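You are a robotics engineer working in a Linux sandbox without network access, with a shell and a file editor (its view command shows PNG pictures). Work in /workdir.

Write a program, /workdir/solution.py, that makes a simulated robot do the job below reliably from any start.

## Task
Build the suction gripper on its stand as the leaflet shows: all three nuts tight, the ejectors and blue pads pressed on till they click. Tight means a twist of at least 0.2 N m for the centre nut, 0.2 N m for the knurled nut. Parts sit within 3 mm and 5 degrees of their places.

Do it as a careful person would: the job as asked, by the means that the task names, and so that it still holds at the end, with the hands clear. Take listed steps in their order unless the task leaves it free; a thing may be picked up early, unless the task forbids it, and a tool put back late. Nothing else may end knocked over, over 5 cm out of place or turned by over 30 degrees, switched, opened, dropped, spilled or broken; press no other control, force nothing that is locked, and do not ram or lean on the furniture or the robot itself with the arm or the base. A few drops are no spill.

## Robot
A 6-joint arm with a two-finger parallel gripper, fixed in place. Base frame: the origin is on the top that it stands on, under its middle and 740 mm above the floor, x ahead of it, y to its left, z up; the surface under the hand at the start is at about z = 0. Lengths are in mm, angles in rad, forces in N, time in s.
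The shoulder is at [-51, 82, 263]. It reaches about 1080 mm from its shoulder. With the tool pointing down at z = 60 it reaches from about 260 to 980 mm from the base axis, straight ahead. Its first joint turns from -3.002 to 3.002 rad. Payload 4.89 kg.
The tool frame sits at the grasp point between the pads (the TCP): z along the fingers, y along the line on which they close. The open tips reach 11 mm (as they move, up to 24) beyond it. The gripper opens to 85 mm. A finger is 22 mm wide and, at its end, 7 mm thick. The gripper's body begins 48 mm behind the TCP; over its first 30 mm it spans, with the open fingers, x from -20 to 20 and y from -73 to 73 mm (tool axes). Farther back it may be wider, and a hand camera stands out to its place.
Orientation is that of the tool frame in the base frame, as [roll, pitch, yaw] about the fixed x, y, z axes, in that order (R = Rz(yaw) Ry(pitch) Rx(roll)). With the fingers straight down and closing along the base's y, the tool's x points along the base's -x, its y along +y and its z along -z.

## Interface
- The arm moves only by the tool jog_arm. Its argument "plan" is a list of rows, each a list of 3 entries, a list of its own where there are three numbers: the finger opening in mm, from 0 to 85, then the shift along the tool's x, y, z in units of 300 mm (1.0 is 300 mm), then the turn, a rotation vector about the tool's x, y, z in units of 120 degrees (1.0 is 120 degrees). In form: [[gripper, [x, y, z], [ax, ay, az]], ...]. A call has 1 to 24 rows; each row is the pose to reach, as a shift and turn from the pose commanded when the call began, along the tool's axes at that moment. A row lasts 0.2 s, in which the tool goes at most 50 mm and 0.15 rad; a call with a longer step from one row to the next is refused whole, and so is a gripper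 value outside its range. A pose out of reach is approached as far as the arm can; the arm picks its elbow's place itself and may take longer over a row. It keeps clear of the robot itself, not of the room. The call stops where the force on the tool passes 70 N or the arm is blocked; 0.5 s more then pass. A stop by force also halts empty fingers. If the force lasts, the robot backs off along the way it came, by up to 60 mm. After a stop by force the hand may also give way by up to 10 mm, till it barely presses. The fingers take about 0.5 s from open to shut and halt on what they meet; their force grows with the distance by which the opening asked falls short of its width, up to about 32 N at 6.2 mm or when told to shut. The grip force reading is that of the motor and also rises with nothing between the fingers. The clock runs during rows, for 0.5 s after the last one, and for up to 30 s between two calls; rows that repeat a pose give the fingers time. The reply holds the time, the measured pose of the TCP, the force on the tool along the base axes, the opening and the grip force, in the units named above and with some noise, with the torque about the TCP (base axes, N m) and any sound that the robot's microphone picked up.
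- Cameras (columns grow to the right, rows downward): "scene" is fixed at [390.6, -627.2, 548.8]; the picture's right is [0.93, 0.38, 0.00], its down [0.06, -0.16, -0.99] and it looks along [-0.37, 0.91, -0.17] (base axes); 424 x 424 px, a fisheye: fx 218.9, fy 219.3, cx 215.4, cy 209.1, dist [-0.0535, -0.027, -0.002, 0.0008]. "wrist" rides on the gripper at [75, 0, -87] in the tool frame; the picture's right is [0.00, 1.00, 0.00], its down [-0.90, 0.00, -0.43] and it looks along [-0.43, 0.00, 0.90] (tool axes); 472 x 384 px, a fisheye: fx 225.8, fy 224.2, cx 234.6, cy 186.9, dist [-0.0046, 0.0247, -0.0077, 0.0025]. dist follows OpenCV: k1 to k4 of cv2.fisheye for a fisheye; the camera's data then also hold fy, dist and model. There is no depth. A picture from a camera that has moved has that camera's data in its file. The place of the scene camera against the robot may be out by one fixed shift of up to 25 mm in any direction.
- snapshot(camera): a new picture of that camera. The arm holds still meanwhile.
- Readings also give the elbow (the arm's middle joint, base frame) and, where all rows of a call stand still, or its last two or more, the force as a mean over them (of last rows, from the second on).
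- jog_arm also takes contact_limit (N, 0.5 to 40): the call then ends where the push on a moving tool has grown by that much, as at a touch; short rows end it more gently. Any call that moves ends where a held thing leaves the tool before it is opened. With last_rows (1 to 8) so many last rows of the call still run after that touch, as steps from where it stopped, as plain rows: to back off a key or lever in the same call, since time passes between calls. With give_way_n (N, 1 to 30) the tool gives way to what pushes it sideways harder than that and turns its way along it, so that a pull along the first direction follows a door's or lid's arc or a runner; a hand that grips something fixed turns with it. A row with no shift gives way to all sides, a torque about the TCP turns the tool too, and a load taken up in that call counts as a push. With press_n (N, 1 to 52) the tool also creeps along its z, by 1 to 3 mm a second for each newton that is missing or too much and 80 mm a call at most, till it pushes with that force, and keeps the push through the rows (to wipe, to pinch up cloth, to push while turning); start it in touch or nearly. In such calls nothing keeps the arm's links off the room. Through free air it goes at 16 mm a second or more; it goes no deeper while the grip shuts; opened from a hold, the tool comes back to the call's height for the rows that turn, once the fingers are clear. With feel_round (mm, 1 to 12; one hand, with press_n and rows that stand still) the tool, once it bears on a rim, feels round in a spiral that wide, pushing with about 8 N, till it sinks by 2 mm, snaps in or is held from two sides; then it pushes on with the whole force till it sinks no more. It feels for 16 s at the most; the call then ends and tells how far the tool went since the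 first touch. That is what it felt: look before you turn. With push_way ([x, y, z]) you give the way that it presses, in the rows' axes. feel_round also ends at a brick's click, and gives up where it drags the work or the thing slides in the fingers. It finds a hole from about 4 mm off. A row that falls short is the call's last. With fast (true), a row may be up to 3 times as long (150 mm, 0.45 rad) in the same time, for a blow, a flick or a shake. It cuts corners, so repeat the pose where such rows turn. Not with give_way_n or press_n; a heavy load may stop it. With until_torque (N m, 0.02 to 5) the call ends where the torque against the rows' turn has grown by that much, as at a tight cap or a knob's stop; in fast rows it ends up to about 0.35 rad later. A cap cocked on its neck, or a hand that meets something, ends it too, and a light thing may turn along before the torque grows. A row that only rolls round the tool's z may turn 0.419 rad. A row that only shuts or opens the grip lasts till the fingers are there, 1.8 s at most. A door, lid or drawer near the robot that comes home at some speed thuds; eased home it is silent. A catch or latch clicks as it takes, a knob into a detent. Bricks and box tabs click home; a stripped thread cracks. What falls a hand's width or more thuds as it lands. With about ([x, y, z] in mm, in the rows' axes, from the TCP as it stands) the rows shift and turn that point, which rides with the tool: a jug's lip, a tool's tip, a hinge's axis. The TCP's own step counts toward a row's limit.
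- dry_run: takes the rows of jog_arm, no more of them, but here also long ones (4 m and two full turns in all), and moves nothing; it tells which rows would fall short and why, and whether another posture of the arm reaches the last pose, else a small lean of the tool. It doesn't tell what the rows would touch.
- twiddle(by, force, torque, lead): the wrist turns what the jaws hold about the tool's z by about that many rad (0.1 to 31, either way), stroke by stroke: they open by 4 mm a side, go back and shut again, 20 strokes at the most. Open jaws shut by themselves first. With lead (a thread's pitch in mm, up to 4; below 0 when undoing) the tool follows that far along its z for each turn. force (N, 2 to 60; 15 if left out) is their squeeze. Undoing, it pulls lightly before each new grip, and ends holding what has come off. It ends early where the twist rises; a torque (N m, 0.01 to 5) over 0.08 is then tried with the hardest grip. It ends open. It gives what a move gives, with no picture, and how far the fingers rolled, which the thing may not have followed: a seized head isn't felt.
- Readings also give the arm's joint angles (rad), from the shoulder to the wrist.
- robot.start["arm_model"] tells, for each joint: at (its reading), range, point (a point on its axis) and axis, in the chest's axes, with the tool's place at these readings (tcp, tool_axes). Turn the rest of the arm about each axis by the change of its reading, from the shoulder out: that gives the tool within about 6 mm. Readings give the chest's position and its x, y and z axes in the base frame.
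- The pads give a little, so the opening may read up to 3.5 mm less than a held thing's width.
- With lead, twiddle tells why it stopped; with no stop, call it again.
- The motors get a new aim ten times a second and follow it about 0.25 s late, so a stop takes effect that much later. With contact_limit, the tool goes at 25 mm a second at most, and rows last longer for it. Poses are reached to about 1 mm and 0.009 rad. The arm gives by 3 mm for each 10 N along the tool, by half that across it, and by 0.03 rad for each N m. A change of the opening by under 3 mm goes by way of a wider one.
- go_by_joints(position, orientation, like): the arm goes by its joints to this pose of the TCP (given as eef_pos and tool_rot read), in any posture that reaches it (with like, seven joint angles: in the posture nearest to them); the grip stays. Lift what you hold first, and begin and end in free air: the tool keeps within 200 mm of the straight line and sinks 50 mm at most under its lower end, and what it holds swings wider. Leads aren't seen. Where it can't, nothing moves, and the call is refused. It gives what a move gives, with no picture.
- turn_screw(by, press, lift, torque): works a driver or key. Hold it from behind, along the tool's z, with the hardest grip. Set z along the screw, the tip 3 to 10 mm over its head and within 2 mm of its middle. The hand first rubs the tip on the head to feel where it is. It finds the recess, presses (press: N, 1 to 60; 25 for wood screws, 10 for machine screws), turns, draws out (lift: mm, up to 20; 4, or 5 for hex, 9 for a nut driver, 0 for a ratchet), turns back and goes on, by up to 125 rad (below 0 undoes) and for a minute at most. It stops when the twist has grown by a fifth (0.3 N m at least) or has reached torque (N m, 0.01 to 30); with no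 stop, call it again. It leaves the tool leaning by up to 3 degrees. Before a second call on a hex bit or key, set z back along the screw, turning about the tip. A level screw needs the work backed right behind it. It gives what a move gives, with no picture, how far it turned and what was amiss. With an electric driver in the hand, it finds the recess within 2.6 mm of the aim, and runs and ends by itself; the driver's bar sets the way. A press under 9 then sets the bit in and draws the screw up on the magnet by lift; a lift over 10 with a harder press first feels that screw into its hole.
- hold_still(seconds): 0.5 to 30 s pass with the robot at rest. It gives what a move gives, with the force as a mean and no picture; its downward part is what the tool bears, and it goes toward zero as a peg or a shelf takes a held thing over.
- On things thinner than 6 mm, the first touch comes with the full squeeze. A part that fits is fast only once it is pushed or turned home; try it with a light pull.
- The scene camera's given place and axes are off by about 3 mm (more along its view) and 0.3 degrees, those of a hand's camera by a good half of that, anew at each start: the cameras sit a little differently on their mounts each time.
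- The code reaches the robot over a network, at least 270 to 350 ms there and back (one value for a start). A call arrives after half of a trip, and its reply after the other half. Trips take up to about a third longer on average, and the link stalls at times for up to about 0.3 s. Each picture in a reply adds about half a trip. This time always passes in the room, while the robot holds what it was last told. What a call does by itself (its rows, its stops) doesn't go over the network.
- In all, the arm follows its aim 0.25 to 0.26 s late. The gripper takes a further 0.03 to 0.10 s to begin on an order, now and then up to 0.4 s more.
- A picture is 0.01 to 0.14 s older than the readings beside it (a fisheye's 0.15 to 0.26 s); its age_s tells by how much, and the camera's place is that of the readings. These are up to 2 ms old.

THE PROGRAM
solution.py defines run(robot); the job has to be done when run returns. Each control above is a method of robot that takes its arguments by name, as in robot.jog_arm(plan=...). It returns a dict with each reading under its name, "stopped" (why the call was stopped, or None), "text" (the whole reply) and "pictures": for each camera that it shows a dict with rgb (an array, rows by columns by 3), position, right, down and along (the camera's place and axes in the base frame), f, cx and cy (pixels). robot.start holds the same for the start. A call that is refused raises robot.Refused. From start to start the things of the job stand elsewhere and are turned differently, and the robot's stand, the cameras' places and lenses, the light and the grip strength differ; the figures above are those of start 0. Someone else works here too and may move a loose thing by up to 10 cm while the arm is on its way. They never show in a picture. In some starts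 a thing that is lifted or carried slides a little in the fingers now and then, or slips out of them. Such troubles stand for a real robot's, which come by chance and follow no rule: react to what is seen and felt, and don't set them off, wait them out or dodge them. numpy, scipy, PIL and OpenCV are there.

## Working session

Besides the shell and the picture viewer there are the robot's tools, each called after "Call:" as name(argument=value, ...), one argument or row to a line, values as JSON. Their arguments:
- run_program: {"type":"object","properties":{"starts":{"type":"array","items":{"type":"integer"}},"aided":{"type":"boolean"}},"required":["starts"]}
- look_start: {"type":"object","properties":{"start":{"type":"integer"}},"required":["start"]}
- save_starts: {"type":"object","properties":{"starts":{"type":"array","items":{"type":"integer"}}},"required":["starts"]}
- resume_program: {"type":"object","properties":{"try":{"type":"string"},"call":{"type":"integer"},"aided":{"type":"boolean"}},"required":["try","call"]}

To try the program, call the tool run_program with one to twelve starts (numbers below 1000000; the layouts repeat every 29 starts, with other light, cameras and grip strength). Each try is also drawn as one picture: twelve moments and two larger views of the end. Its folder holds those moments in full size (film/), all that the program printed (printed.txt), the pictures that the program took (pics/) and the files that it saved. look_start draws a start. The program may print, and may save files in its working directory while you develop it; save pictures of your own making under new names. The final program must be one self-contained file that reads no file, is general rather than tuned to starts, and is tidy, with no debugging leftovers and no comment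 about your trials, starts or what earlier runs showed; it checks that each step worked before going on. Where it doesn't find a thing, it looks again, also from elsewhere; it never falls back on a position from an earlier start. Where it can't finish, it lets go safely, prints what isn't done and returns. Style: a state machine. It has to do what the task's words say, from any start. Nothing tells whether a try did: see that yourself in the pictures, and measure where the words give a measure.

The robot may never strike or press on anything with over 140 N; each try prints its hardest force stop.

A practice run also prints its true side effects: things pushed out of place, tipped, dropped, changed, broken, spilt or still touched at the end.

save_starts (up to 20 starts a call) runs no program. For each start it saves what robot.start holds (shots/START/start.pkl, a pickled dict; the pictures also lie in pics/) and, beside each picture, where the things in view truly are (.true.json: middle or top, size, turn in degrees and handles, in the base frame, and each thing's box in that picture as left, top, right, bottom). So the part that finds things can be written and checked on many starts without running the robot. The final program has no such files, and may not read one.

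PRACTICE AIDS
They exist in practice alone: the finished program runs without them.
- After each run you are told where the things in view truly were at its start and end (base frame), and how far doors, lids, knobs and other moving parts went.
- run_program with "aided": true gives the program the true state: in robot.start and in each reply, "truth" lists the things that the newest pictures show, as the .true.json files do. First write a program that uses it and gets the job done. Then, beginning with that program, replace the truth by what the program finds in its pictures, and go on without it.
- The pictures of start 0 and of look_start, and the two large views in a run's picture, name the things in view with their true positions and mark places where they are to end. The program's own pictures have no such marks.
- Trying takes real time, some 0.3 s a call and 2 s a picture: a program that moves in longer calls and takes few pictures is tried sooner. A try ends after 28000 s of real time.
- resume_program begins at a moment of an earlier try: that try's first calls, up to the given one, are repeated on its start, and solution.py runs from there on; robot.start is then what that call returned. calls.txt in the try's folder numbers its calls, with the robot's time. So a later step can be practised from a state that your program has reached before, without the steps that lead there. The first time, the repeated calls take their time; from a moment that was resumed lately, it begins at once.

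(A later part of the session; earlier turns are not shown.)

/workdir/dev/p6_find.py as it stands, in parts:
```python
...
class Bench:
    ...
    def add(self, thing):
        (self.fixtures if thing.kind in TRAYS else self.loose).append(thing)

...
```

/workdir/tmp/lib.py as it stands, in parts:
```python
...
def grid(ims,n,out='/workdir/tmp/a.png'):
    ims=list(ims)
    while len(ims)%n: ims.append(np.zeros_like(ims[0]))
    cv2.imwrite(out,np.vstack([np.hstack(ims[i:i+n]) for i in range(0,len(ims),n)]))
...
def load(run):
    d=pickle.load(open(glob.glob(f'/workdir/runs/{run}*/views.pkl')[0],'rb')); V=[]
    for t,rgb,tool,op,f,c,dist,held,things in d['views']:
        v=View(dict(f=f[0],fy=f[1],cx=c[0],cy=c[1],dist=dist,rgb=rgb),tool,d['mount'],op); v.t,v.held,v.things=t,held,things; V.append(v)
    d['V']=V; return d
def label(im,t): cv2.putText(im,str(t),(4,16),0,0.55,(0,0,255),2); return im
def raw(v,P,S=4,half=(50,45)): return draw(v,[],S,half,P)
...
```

```bash
cd /workdir; for s in 19 20 22; do n=$(grep -n "didn't close on the pad plate" runs/026_start$s/log.txt | head -1 | cut -d: -f1); sed -n $((n-9)),$((n+14))p runs/026_start$s/log.txt | cut -c1-200 | grep -v "settle"; echo; done; grep -n -B8 -A6 "stopped.*force" runs/026_start21/log.txt | cut -c1-200 | head -30
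```

```text
  519.2     look 50
  519.2   height -0.9630158164314082
  519.2 SAY the pad plate is on
  519.2 plan pad plate [ 230.69 -175.04    7.61] tilt 16 aside False ('cost 14.7 sq 0 flip 0 open 67 back 48 worldlean 28', 'tip', array([ 0.39, 20.45,  3.19])) cpu 2.0
  529.9     look 51
  529.9   refresh True [ 0.04  0.51 -1.03  0.44  0.45  0.16]
  535.1   feel [ 0.25 -0.12  0.09]
  537.2   grip 0 7.9 [0.03 0.52 3.85]
  540.3 SAY pick: the fingers didn't close on the pad plate
  540.3 plan pad plate [ 230.41 -175.53    6.6 ] tilt 16 aside False ('cost 15.2 sq 0 flip 0 open 63 back 48 worldlean 28', 'tip', array([ 0.39, 20.44,  3.19])) cpu 2.1
  550.9     look 52
  550.9   refresh False [0. 0. 0. 0. 0. 0.]
  550.9 SAY pick: the pad plate isn't where it was
  553.3     look 53
  556.4     look 54
  556.4   detect 2 []
  562.9     look 55
  565.6     look 56
  577.6     look 57
  580.0     look 58
  582.1     look 59
  589.8     look 60
  592.1     look 61

  581.1 plan pad plate [277.83 -84.29   7.93] tilt 15 aside False ('cost 9.3 sq 0 flip 1 open 61 back 48 worldlean 18', 'tip', array([ 0.  , -0.09,  4.49])) cpu 2.6
  598.7     look 68
  598.7   refresh True [-0.23  0.21  0.28 -0.28  2.31  0.11]
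  598.7 plan pad plate [277.75 -84.54   8.26] tilt 18 aside False ('cost 12.6 sq 0 flip 0 open 67 back 48 worldlean 19', 'tip', array([0.97, 0.8 , 1.84])) cpu 2.3
  616.4     look 69
  616.4   refresh True [-0.04 -0.19 -0.06  0.3   0.04 -0.05]
  620.7   feel [-0.45 -0.81  0.42]
  622.4   grip 0 7.9 [0.32 0.19 3.01]
  625.7 SAY pick: the fingers didn't close on the pad plate
  625.7 plan pad plate [277.94 -84.47   8.22] tilt 18 aside False ('cost 12.7 sq 0 flip 0 open 67 back 48 worldlean 19', 'tip', array([0.97, 0.79, 1.84])) cpu 2.6
  637.0     look 70
  637.0   refresh False [0. 0. 0. 0. 0. 0.]
  637.0 SAY pick: the pad plate isn't where it was
  639.3     look 71
  642.5     look 72
  642.5   detect 2 [('knurled nut', array([ 274.23, -127.23,   -0.  ]), 0)]
  642.5 plan pad plate [732.55 329.23  -0.08] tilt 1 aside False ('cost 0.0 sq 1 flip 0 open 68 back 48 worldlean 0', 'tip', array([ 0. , -0. ,  1.5])) cpu 0.1
  656.5     look 73
  656.5   refresh True [-0.05 -0.06  0.01  0.04  0.02  0.  ]
  660.9   feel [0.16 0.02 0.5 ]
  662.6   grip 0 56.3 [ 0.05 -0.19  0.42]
  662.6     look 74

  603.3     look 63
  603.3   detect 2 []
  603.3 plan pad plate [452.34 202.69   8.53] tilt 20 aside False ('cost 11.1 sq 0 flip 0 open 68 back 48 worldlean 8', 'tip', array([ 0.5 , -0.  ,  1.55])) cpu 1.7
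  620.4     look 64
  620.4   refresh True [-0.25 -0.12  0.26  0.4  -0.02 -0.06]
  625.9   feel [ 0.38 -0.28 -0.07]
  627.3     reply ['stopped in row 1: the force on the tool passed its limit at 70 N (the readings are from after the stop); the c']
  627.3   grip 0 0.0 [-1.81 -0.95 13.18]
  630.4 SAY pick: the fingers didn't close on the pad plate
  632.0 plan pad plate [452.52 202.74   8.86] tilt 20 aside False ('cost 11.1 sq 0 flip 0 open 68 back 48 worldlean 8', 'tip', array([0.5 , 0.  , 1.55])) cpu 1.5
  641.0     look 65
  641.0   refresh False [0. 0. 0. 0. 0. 0.]
  641.0 SAY pick: the pad plate isn't where it was
  646.7     look 66
  649.9     look 67
  649.9   detect 2 [('pad plate', array([439.24, 203.99,  -0.53]), 0), ('knurled nut', array([498.13, 183.27,  -0.  ]), 0)]
  649.9 plan pad plate [439.24 203.99  -0.53] tilt 0 aside False ('cost 1.0 sq 1 flip 0 open 68 back 48 worldlean 0', 'tip', array([-0., -0.,  3.])) cpu 0.2
  656.6     look 68
  656.6   refresh True [ 0.1   0.21  0.35 -0.52 -0.24  0.22]
  662.2   feel [-0.25  0.23  0.59]
  664.0   grip 0 56.1 [-0.19 -0.17  0.54]
  664.0     look 69

205-  656.2   settle [-0.09  0.21  0.06 -0.13  0.13 -0.2 ] 2.7 s
206-  658.7   feel [-0.05  0.31 -0.49]
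207-  660.4   grip 0 56.1 [0.21 0.12 0.53]
208-  660.4     look 73
209-  660.4   hold q 0.85 change [ 0.17  0.13 -0.76 -0.16 -0.05 -0.35] mid [-0.1  -0.18 18.52] w 56.1
210-  662.9   feel [-0.55 -0.55 -0.2 ]
211-  665.4     look 74
212-  665.4   hold q 0.93 change [-0.16 -0.04  0.13 -0.08 -0.03  0.08] mid [ 0.07 -0.16 18.4 ] w 56.1
213:  669.4     reply ['stopped in row 5: the force on the tool passed its limit at 70 N (the readings are from after the stop); the c']
214-  669.4   feel touched [ 0.72  0.35 -4.93]
215-  672.2     look 75
216-  672.2   refresh True [-0.05  0.43 -0.    0.87 -0.14  0.2 ]
217-  672.2 SAY put the pad plate aside
218-  672.2 plan pad plate [ 330.82 -213.39   -0.  ] tilt 1 aside False ('cost 0.1 sq 1 flip 0 open 68 back 48 worldlean 0', 'tip', array([ 0. , -0. ,  1.5])) cpu 0.2
219-  674.3     look 76
```

```bash
cd /workdir && cat > tmp/t1.py <<'E'
exec(open('/workdir/tmp/lib.py').read())
ims=[]
for run,I,P in (('026_start19',(52,53,54),(218,-158,20)),('026_start20',(70,71,72),(264,-70,20))):
    d=load(run); V=d['V']
    for i in I: ims.append(label(raw(V[i],P,2,(117,100)),i))
    print([t for t in d['truths'][I[1]] if 'plate' in t['name']])
grid(ims,3)
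for r in sorted(glob.glob('/workdir/runs/02[026]_start*/views.pkl')):
    d=pickle.load(open(r,'rb')); s=set()
    for tr in d.get('truths',[]):
        for t in tr or []:
            if t['name'] in ('pad plate','cross beam','flange adapter') and t.get('tilt',0)>40: s.add((t['name'],t['tilt'],tuple(t['centre'])))
    if s: print(r[14:26],sorted(s)[:4])
E
OMP_NUM_THREADS=1 python3 tmp/t1.py | cut -c1-400 | head -50; cut -c1-250 tmp/gp.out | grep "NOWAY\|SETBACK\|NOSPOT\|slow\|NO ROOM"
```

```text
[{'name': 'pad plate', 'centre': [218.0, -158.0, 25.0], 'size': [56.0, 124.0, 42.0], 'yaw': 114.0, 'tilt': 101, 'foot_top_z': [-7.0, 56.0]}, {'name': 'pad plate', 'centre': [461.0, 144.0, 103.0], 'size': [56.0, 124.0, 42.0], 'yaw': -135.0, 'tilt': 0, 'foot_top_z': [82.0, 124.0]}]
[{'name': 'pad plate', 'centre': [264.0, -70.0, 28.0], 'size': [56.0, 124.0, 42.0], 'yaw': 121.0, 'tilt': 90, 'foot_top_z': [0.0, 56.0]}, {'name': 'pad plate', 'centre': [732.0, 329.0, 21.0], 'size': [56.0, 124.0, 42.0], 'yaw': -45.0, 'tilt': 0, 'foot_top_z': [0.0, 42.0]}]
026_start19/ [('pad plate', 101, (218.0, -158.0, 25.0))]
026_start20/ [('pad plate', 90, (264.0, -70.0, 28.0))]
011_start2 cpu 85 rows 572 ['EARLY pad0.0', 'EARLY eject0.1', 'regrasp cross5.0', 'slow34', 'FLIP', 'regrasp centr0.9', 'unflip', 'FLIP', 'regrasp pad p0.3', 'unflip', 'regrasp pad3.3', 'regrasp pad3.3']
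```

View /workdir/tmp/a.png

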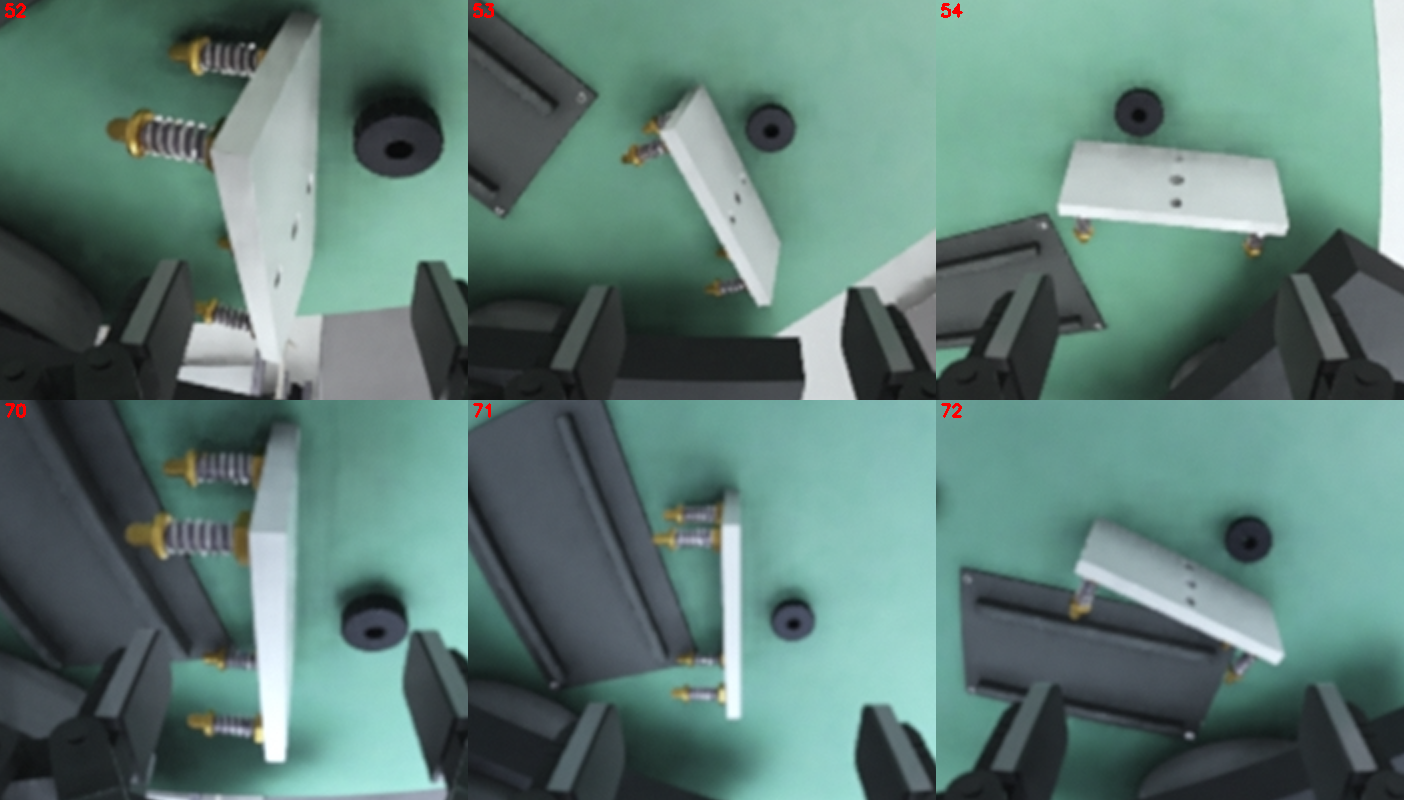

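```bash
cd /workdir; wc -l dev/*.py; cat mk.sh; ls runs | tail -15
```

```text
    39 dev/base0.py
    52 dev/dbg.py
    14 dev/e1.py
    14 dev/e10.py
    22 dev/e11.py
    22 dev/e12.py
    14 dev/e2.py
    24 dev/e3.py
    45 dev/e4.py
    48 dev/e5.py
    61 dev/e6.py
    67 dev/e7.py
    68 dev/e8.py
    21 dev/e9.py
   282 dev/p1_geo.py
   298 dev/p2_vision.py
   199 dev/p3_world.py
   121 dev/p4_hand.py
   172 dev/p5_parts.py
   220 dev/p6_find.py
   203 dev/p7_grasp.py
   634 dev/p8_job.py
  2640 total
#!/bin/bash
cd /workdir; cat dev/p[1-8]_*.py "$@" > solution.py; python3 -m py_compile solution.py; date
023_start0
024_start0
025_start28
026_start15
026_start16
026_start18
026_start19
026_start20
026_start21
026_start22
026_start24
026_start25
026_start26
026_start28
026_start32
```

```bash
cd /workdir; cat dev/p5_parts.py
```

```text
# ----------------------------------------------------------------- the parts

SIDES = (-1, 1)
TOPPLED, UPSIDE_DOWN = 1.0, 2.2
DOWELS, DECK = 19.0, 86.0
BEAM_STUDS, EJECTOR_SEATS, POSTS = 122.0, 64.0, list(itertools.product((-17.0, 17.0), (-51.0, 51.0)))


def drilled(shape, z):
    shape.ring(z, 4.2, HOLE)
    for s in SIDES:
        shape.ring(z, 3.2, HOLE, s * DOWELS)
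    return shape


def stand_shape():
    shape = Shape([block(70, 55, 0, 10)], [(0, 0, 10, 40, 27), (0, 0, 40, 50, 31), (0, 0, 50, 97, 3.9)]
                  + [(s * DOWELS, 0, 50, 81, 3) for s in SIDES])
    shape.rim(8.5, 69.8, 54.9, DARK, wall=8.5).ring(50, 30.9, LIGHT, wall=10).flank(53, 93, 3.8, ANY)
    for s in SIDES:
        shape.flank(53, 78, 2.9, ANY, s * DOWELS)
        shape.ring(11.5, 4.6, LIGHT, s * 57, -42).ring(11.5, 4.6, LIGHT, s * 57, 42)
    return shape


def beam_shape():
    studs = [(s * BEAM_STUDS, 0, 12, 35, 3.9) for s in SIDES]
    dowels = [(s * BEAM_STUDS + t * DOWELS, 0, 12, 19, 2.9) for s in SIDES for t in SIDES]
    pins = [(s * EJECTOR_SEATS + t * 10, 0, 12, 20, 2.4) for s in SIDES for t in SIDES]
    shape = drilled(Shape([block(150, 20, 0, 12)], studs + dowels + pins).rim(11.8, 150, 20, PALE, wall=11.8), 11.8)
    for x, *_ in pins:
        shape.flank(13, 18, 2.35, GOLD, x).ring(19, 2.2, GOLD, x, wall=7)
    return shape


def plate_shape():
    rods = [(x, y, *piece) for x, y in POSTS
            for piece in ((8, 12, 7.5), (12, 31, 4.8), (31, 33, 5.9), (33, 42, 2.8))]
    shape = drilled(Shape([block(28, 62, 0, 8)], rods).rim(7.8, 28, 62, PALE, wall=7.8), 7.8)
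    for x, y in POSTS:
        shape.ring(32.8, 5.85, GOLD, x, y, wall=2).flank(36, 40, 2.8, GOLD, x, y)
    return shape


def ejector_shape():
    shape = Shape([block(18.8, 8.9, 0, 24)], [(0, 0, 24, 35.5, 6)] + [(s * 13, 0, 24, 29, 4.6) for s in SIDES])
    shape.silhouette(DARK, [0]).ring(35, 6, (1, 0, 0), wall=11).flank(26, 33, 6, (1, 0, 0))
    return shape.ring(29, 4.6, BLUE, -13).ring(29, 4.6, BLUE, 13)


STAND, BEAM, PLATE, EJECTOR = stand_shape(), beam_shape(), plate_shape(), ejector_shape()
ADAPTER = drilled(Shape(rods=[(0, 0, 0.2, 19.8, 27.7)]).silhouette(RED, [0]), 19.8)
NUT_RODS = [(0, 0, 5.2, 14, 13.8), (0, 0, 0, 5.2, 7.8)]
CENTRE_NUT = Shape(rods=NUT_RODS).ring(14, 13.7, ANY).ring(14, 4.2, ANY).flank(6, 13, 13.8, ANY)
CENTRE_NUT.ring(5.2, 13.7, ANY, face=-1).ring(0, 4.2, HOLE, face=-1).ring(0, 7.8, ANY, wall=5.2, face=-1)
KNURLED_NUT = Shape(rods=NUT_RODS).silhouette(DARK, [0, 1])
PAD = Shape(rods=[(0, 0, 0, 9, 6.4), (0, 0, 10.3, 11.3, 9.2), (0, 0, 19.3, 20.2, 10.1), (0, 0, 9, 19.3, 7)])
PAD.silhouette(BLUE, [0, 1, 2])


def tray_shape(half_x, half_y, height, boxes):
    shape = Shape([block(half_x, half_y, 0, height), *boxes]).rim(height, half_x, half_y, DARK, wall=height)
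    for sx, sy in itertools.product(SIDES, SIDES):
        shape.ring(height + 0.7, 2.9, LIGHT, sx * (half_x - 7), sy * (half_y - 7.3))
    return shape


PLATE_RACK = tray_shape(100, 62, 4, [block(87, 4, 4, 16, y=s * 40) for s in SIDES])
BEAM_REST = tray_shape(99.7, 30, 4, [block(4, 26, 4, 16, x=s * 80) for s in SIDES])
PAD_TRAY = tray_shape(109.4, 54.7, 8, [block(2.2, 2.2, 8, 13, x, s * 30) for x in (-78, -26, 26, 78) for s in SIDES])


def lying(height, lift, roll=0.0, pitch=0.0, turns=1, period=2 * PI):
    """Poses of a thing that is rolled and pitched about the point at that height
    on its axis, with this point at lift above the mat, in so many turns."""
    return [level((0, 0, lift), period * i / turns) @ spin(y=pitch) @ spin(x=roll) @ shift(z=-height)
            for i in range(turns)]


@dataclasses.dataclass(eq=False)
class Kind:
    """A sort of thing: how it is found, held and put on."""
    name: str
    shape: Shape
    paint: str                          # it shows as a patch of this paint,
    half: tuple                         # of this half size,
    height: float                       # this high over the mat
    count: int = 1
    usual: tuple = (np.eye(4),)         # poses that it lies in, about
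    odd: tuple = ()                     # the same when it has toppled
    leans: bool = False                 # whether it may lie aslant on other things
    symmetry: int = 2                   # turns in which it is the same; many if it is round
    faces: tuple = ()                   # (turn, width) of each way to close the fingers on its sides
    waist: float = 0.0                  # height of the middle of those faces
    depths: tuple = ()                  # how far the tips may go past the waist, best first
    offsets: tuple = (0,)               # how far off its middle it may be held
    joint: str = "rests"                # rests, screws or snaps
    entry: float = 0.0                  # height over its seat at which it meets the pins

    def holds(self, T):
        """For each way to close the fingers on it as it lies: the frame of the finger tips, and the width."""
        waist, top = self.waist * (0.77 if tilt_of(T) > UPSIDE_DOWN else 1), self.shape.solid.high[2]
        sides = [(spin(z=face) @ shift(z=waist) @ FLIP, width) for face, width in self.faces]
        return sides + [(shift(z=top / 2) @ spin(x=s * PI / 2), top) for s in SIDES if self.odd]

    @property
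    def spread(self):
        return np.array([15, 15, 12, 0.3, 0.3, 0.3] if self.leans else [15, 15, FIXED, FIXED, FIXED, 0.3])


def all_round(width):
    return tuple((i * PI / 12, width) for i in range(24))


def slants(height, table):
    return [T for lift, roll, pitch in table for T in lying(height, lift, roll, pitch)]


STANDS = Kind("stand", STAND, "plain", (70, 55), 12)
TRAYS = [Kind("plate rack", PLATE_RACK, "grey", (100, 62), 5), Kind("pad tray", PAD_TRAY, "grey", (109, 55), 8),
         Kind("beam rest", BEAM_REST, "plain", (100, 30), 5)]
ADAPTERS = Kind("flange adapter", ADAPTER, "red", (27, 27), 19, usual=lying(0, 0, turns=10, period=PI),
                faces=all_round(55.5), waist=10, depths=(6, 2, -3), entry=47)
BEAMS = Kind("cross beam", BEAM, "white", (150, 20), 22, leans=True,
             usual=slants(12, [(12, 0, 0), (28, 0, 0), (25, 0, 0.1), (25, 0, -0.1),
                               (24, 0.3, 0), (24, -0.3, 0), (24, 0.6, 0), (24, -0.6, 0)]),
             faces=((0, 40), (PI, 40)), waist=6, depths=(4, 2.5, 1, -0.5, -2),
             offsets=(0, 10, -10, 20, -20, 32, -32), entry=27)
PLATES = Kind("pad plate", PLATE, "white", (28, 62), 14, count=2, leans=True,
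              usual=slants(8, [(8, 0, 0), (22, 0, 0), (18, 0.2, 0), (18, -0.2, 0), (18, 0, 0.3), (18, 0, -0.3)]),
              faces=((PI / 2, 56), (-PI / 2, 56)), waist=4, depths=(2.5, 1, -0.5),
              offsets=(0, 10, -10, 20, -20, 32, -32, 44, -44), entry=23)
NUT = dict(odd=lying(14, 0, roll=PI) + lying(9.6, 13.8, roll=PI / 2, turns=24), symmetry=12, faces=all_round(27.6),
           waist=9.6, depths=(6.5, 4.5, 2.5, 0.5, -1.5), offsets=(0, 4, -4, 8, -8), joint="screws", entry=15)
CENTRE_NUTS = Kind("centre nut", CENTRE_NUT, "white", (13, 13), 14, **NUT)
KNURLED_NUTS = Kind("knurled nut", KNURLED_NUT, "black", (13, 13), 11, count=2, **NUT)
EJECTORS = Kind("ejector", EJECTOR, "navy", (16, 16), 29, count=2, usual=lying(0, 0, turns=8, period=PI),
                odd=lying(14, 9, roll=PI / 2, turns=30) + lying(14, 19, pitch=PI / 2, turns=24),
                faces=((0, 18), (PI, 18), (PI / 2, 37.6), (-PI / 2, 37.6)), waist=13, depths=(7, 4, 1, -3),
                offsets=(0, 5, -5, 10, -10), joint="snaps", entry=8)
PADS = Kind("pad", PAD, "blue", (10, 10), 20, count=8, symmetry=12,
            odd=lying(20.7, 0, roll=PI) + lying(11.3, 9.3, roll=1.28, turns=18) + lying(11.3, 9.7, roll=1.53, turns=18),
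            faces=all_round(20), waist=15, depths=(9, 6.5, 4, 1.5), offsets=(0, 4, -4, 8, -8), joint="snaps", entry=8)
FINDING_ORDER = [BEAMS, PLATES, *TRAYS, ADAPTERS, PADS, EJECTORS, KNURLED_NUTS, CENTRE_NUTS]


class Seat:
    """The place of one part, on the stand or on a part in an earlier seat."""

    def __init__(self, kind, base, x, y, z):
        self.kind, self.base, self.offset = kind, base, shift(x, y, z)
        self.part, self.done, self.flipped = None, False, False
        self.setbacks = self.moves = self.sweeps = 0

    @property
    def goal(self):
        return self.base.T @ self.offset

    @property
    def T(self):
        return self.goal if self.part is None else self.part.T


def leaflet_order(stand):
    beam = Seat(BEAMS, stand, 0, 0, 70)
    plates = [Seat(PLATES, beam, s * BEAM_STUDS, 0, 12) for s in SIDES]
    return [Seat(ADAPTERS, stand, 0, 0, 50), beam, Seat(CENTRE_NUTS, stand, 0, 0, 82), *plates,
            *[Seat(KNURLED_NUTS, beam, s * BEAM_STUDS, 0, 20) for s in SIDES],
            *[Seat(EJECTORS, beam, s * EJECTOR_SEATS, 0, 12) for s in SIDES],
            *[Seat(PADS, plate, x, y, 34) for plate in plates for x, y in POSTS]]
```

```bash
cd /workdir; cat dev/p7_grasp.py
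```

```text
# -------------------------------------------------------------------- grasps

FITS = ((0.0, 6.0, 3.0), (0.5, 4.0, 1.5), (1.6, 2.5, 0.3))     # cost, gap beside the part, growth of the fingers
TRAVEL_ROOM = 11.0
REGRASP_COST, TOPPLED_COST, FLIP_COST = 3.0, 7.0, 0.7


@dataclasses.dataclass
class Grasp:
    """tool is the tool's pose in the part's frame.  A square grasp is along the part's axis.
    After any other the part is set down, turned in one of the rests."""
    tool: np.ndarray
    width: float
    opening: float
    square: bool
    cost: float
    flipped: bool
    rests: list
    back: float = 0.0
    way_out: tuple = ()


def grasp_options(kind, T):
    """All grasps of a part that lies at T, as (cost, numbers), cheapest first."""
    options = []
    rolls = (0, 0.2, -0.2, 0.4, -0.4) if kind.leans else (0,)
    for hold, (frame, width) in enumerate(kind.holds(T)):
        up = (T @ frame)[2, :3]
        if abs(up[1]) > (0.8 if kind.leans else 0.35):
            continue
        plumb, sideways = np.arctan2(-up[0], -up[2]), hold < len(kind.faces)
        leans = [0.0] + [wrap(plumb + 0.17 * i) for i in range(-8, 9) if abs(wrap(plumb + 0.17 * i)) > 0.08]
        for lean, roll, depth, offset in itertools.product(leans, rolls, kind.depths, kind.offsets):
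            square = sideways and lean == roll == 0 and abs(offset) <= (22 if kind.leans else 5 * (kind.joint != "screws"))
            cost = (REGRASP_COST * (not square) + abs(wrap(lean - plumb)) + 0.6 * abs(lean) * sideways + 5 * abs(roll)
                    + 1.8 * (kind.depths[0] - depth) / (kind.depths[0] - kind.depths[-1]) + 2.5 * (depth == kind.depths[-1])
                    + 2 * abs(offset) / max(max(kind.offsets), 1) + 0.3 * (width > kind.faces[0][1]))
            if abs(wrap(lean - plumb)) < 1.4:
                options.append((cost, hold, lean, roll, depth, offset, square))
    return sorted(options)


def headroom(tool, width):
    """How high the lowest point of the hand is over the mat."""
    wrist = (at(tool, WRIST_SPHERES[:, :3])[:, 2] - WRIST_SPHERES[:, 3]).min() - 7
    return min(wrist, at(tool, gripper_points(round(width)))[:, 2].min())


def resting_poses(kind, rests, width, held):
    """Of these turns, those in which the held part can be set down, as poses over the origin."""
    poses = []
    for T in rests:
        T = shift(z=-at(T, kind.shape.skin)[:, 2].min()) @ T
        tool = T @ inverse(held)
        if headroom(tool, width) > -1.7:
            poses.append(T)
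    return poses


class Grasper:
    """Chooses how to take a part, where to put it aside and how to hold it over its seat."""

    def __init__(self, planner, bench, hand):
        self.planner, self.bench, self.hand = planner, bench, hand

    def best(self, part, things, seat=None, shunned=(), limit=np.inf):
        """The cheapest grasp that clears the things; a square one has to suit the seat as well.
        A toppled part is righted a quarter turn at a time; what can't be righted is moved as it lies."""
        kind, arm, holds = part.kind, self.planner.arm, part.kind.holds(part.T)
        in_reach, best = {}, None
        for cost, hold, lean, roll, depth, offset, square in grasp_options(kind, part.T):
            if cost >= limit:
                break
            if not in_reach.get((hold, lean, roll), True):
                continue
            frame, width = holds[hold]
            width = width * np.cos(roll) + 2 * kind.waist * abs(np.sin(roll))
            tool = frame @ shift(offset * kind.leans) @ spin(y=lean) @ spin(x=roll) \
                @ shift(offset * (not kind.leans), 0, depth - tip_reach(width))
            T, held = part.T @ tool, inverse(tool)
            if headroom(T, width) < 1.0:
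                continue
            pitches = () if hold >= len(kind.faces) else (0.0,) if tilt_of(part.T) < UPSIDE_DOWN else (PI / 2, -PI / 2)
            rests = resting_poses(kind, [spin(y=p) @ pose(R=(FLIP @ inverse(frame))[:3, :3]) for p in pitches], width, held)
            if not rests and (tilt_of(part.T) > TOPPLED or kind.leans and not square):
                rests, square, cost = [pose(R=part.T[:3, :3])], False, cost + TOPPLED_COST
            if cost >= limit or not (square or rests):
                continue
            if (hold, lean, roll) not in in_reach:
                in_reach[hold, lean, roll] = all(self.planner.free(T @ shift(z=z), np.zeros((0, 3)), things, -14)
                                                 for z in (0, -45))
            q = arm.joints(T) if in_reach[hold, lean, roll] else None
            if q is None:
                continue
            cost += 0.06 * abs(q[5]) + sum(2.0 for S in shunned if apart(S, T) < 15 and np.linalg.norm(gap(S, T)[3:]) < 0.4)
            for cramp, space, grow in FITS:
                grasp = Grasp(tool, width, round(width + 2 * space), square, cost + cramp, arm.flipped, rests)
                if grasp.cost < limit and self.reachable(part, grasp, grow, things):
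                    if square and seat is not None and self.seating(seat, width, held) is None:
                        grasp.square, grasp.cost = False, grasp.cost + REGRASP_COST
                    if (grasp.square or rests) and grasp.cost < limit:
                        best, limit = grasp, grasp.cost
                    break
        return best

    def reachable(self, part, grasp, grow, things):
        """Whether the fingers get to the part and out again with it; notes the ways in the grasp."""
        free, T = self.planner.free, part.T @ grasp.tool
        opened, closed = gripper_points(grasp.opening, grow), gripper_points(round(grasp.width), grow)
        near = [t for t in things + [part] if apart(t.T, T) < t.shape.solid.radius + 130]
        if any(t.room(at(T, opened), cap=1.0) < 1.0 for t in near) \
                or not free(T, opened, things + [part], 1.0) or not free(T, closed, things, 1.0):
            return False
        for grasp.back in range(12, 150, 12):
            hover = T @ shift(z=-grasp.back)
            if not free(hover, opened, things + [part], 1.0):
                return False
            if grasp.back > 40 and free(hover, opened, things + [part], TRAVEL_ROOM):
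                break
        eye = (hover @ self.hand.mount)[:3, 3]
        top = at(part.T, part.shape.skin[::7])
        if np.mean(np.any([t.shape.solid.hides(at(inverse(t.T), top), at(inverse(t.T), eye))
                           for t in things if t.kind and apart(t.T, part.T) < 300] or [[0]], axis=0)) > 0.5:
            return False
        load = at(inverse(grasp.tool), part.shape.skin)
        least = np.minimum([t.room(at(T, load)) for t in things], 0.5) - 0.8
        points = np.vstack([gripper_points(round(grasp.width)), load])
        for rise, way in ((0, UP), (0, -T[:3, 2]), (8, unit(-T[:3, 2] * (1, 1, 0.2)))):
            first = shift(z=rise) @ T
            for distance in (3, 7, *range(12, 170, 12)):
                last = shift(*distance * way) @ first
                if not free(last, points, things, least):
                    break
                if distance > 20 and free(last, points, things, TRAVEL_ROOM):
                    grasp.way_out = [inverse(T) @ P for P in (first, last)[rise == 0:]]
                    return True
        return False

    def seating(self, seat, width, held):
        """The turn of the seat's goal at which the hand can put the held part there, or None."""
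        things, options = self.bench.obstacles(self.bench.loose), []
        for i in range(seat.kind.symmetry):
            goal = seat.goal @ spin(z=2 * PI * i / seat.kind.symmetry)
            q = self.planner.arm.joints(goal @ inverse(held))
            if q is not None:
                options.append((abs(q[5]), i, goal))
        for grow, least in ((3.0, 0.5), (1.0, 0.0)):
            points = np.vstack([gripper_points(round(width) + extra, grow) for extra in (0, 8)])
            for _, _, goal in sorted(options):
                if all(self.planner.free(shift(z=rise) @ goal @ inverse(held), points, things, least)
                       for rise in (0, 20, 45, 75)):
                    return goal
        return None

    def needs_flip(self, seat):
        """Whether the seat is in reach only with the wrist flipped."""
        kind, reached = seat.kind, []
        frame, width = kind.holds(seat.goal)[0]
        tool = frame @ shift(z=kind.depths[0] - tip_reach(width))
        for flipped in (False, True):
            with self.planner.arm.posture(flipped):
                reached.append(self.seating(seat, width, inverse(tool)) is not None)
        return reached == [False, True]

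    def free_spot(self, part, grasp, held, ghosts, shunned, flipped):
        """A pose on the bare mat at which the held part can be left, and taken up again in that posture."""
        bench, kind = self.bench, part.kind
        things = bench.obstacles([part])
        xs, ys = (np.arange(45 - size / 2, size / 2 - 44, 20) for size in (MAT_LENGTH, MAT_DEPTH))
        spots = at(bench.mat, np.stack([*np.meshgrid(xs, ys), np.zeros((len(ys), len(xs)))], -1).reshape(-1, 3))
        radii = np.linalg.norm((spots - self.planner.arm.hub)[:, :2], axis=1)
        spots = spots[(radii > 340) & (radii < (560 if flipped or self.planner.arm.flipped else 800))]
        spots = spots[np.argsort(np.linalg.norm(spots - part.T[:3, 3], axis=1)
                                 + 0.5 * np.linalg.norm(spots - bench.fixtures[0].T[:3, 3], axis=1))]
        above = [spots + z * UP for z in (3, 75)]
        clear = np.min([t.shape.solid.distances(at(inverse(t.T), points)).min(0)
                        for t in things[1:] + ghosts for points in above], axis=0)
        opened = gripper_points(round(grasp.width) + 12, 2.0)
        for room in (34, 22, 12):
            for spot in spots[clear > room + min(kind.half)]:
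                if any(np.linalg.norm(spot - S[:3, 3]) < 50 for S in shunned):
                    continue
                options = []
                for rest, i in itertools.product(resting_poses(kind, grasp.rests, grasp.width, held), range(18)):
                    T = level(spot, yaw_of(bench.mat) + i * PI / 9) @ rest
                    q = self.planner.arm.joints(T @ inverse(held))
                    if q is not None:
                        options.append((abs(q[5] - self.hand.reply["joint angles"][6]) + 3 * abs(q[4] - PI / 2), len(options), T))
                for _, _, T in sorted(options):
                    outline, tool = at(T, kind.shape.skin), T @ inverse(held)
                    edge = np.abs(at(inverse(bench.mat), outline)[:, :2]).max(0) - (MAT_LENGTH / 2, MAT_DEPTH / 2)
                    if edge.max() > -25 or any(t.room(outline) < room for t in things[1:] + ghosts):
                        continue
                    if not all(self.planner.free(P, opened, things[1:], 4.0) for P in
                               (tool, shift(z=40) @ tool, tool @ shift(z=-30), tool @ shift(z=-60))):
                        continue
                    with self.planner.arm.posture(flipped):
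                        if self.best(Thing(kind.shape, T, kind), things + ghosts, limit=1.5 if tilt_of(T) < 0.1 else 9):
                            return T
                    break
        return None
```

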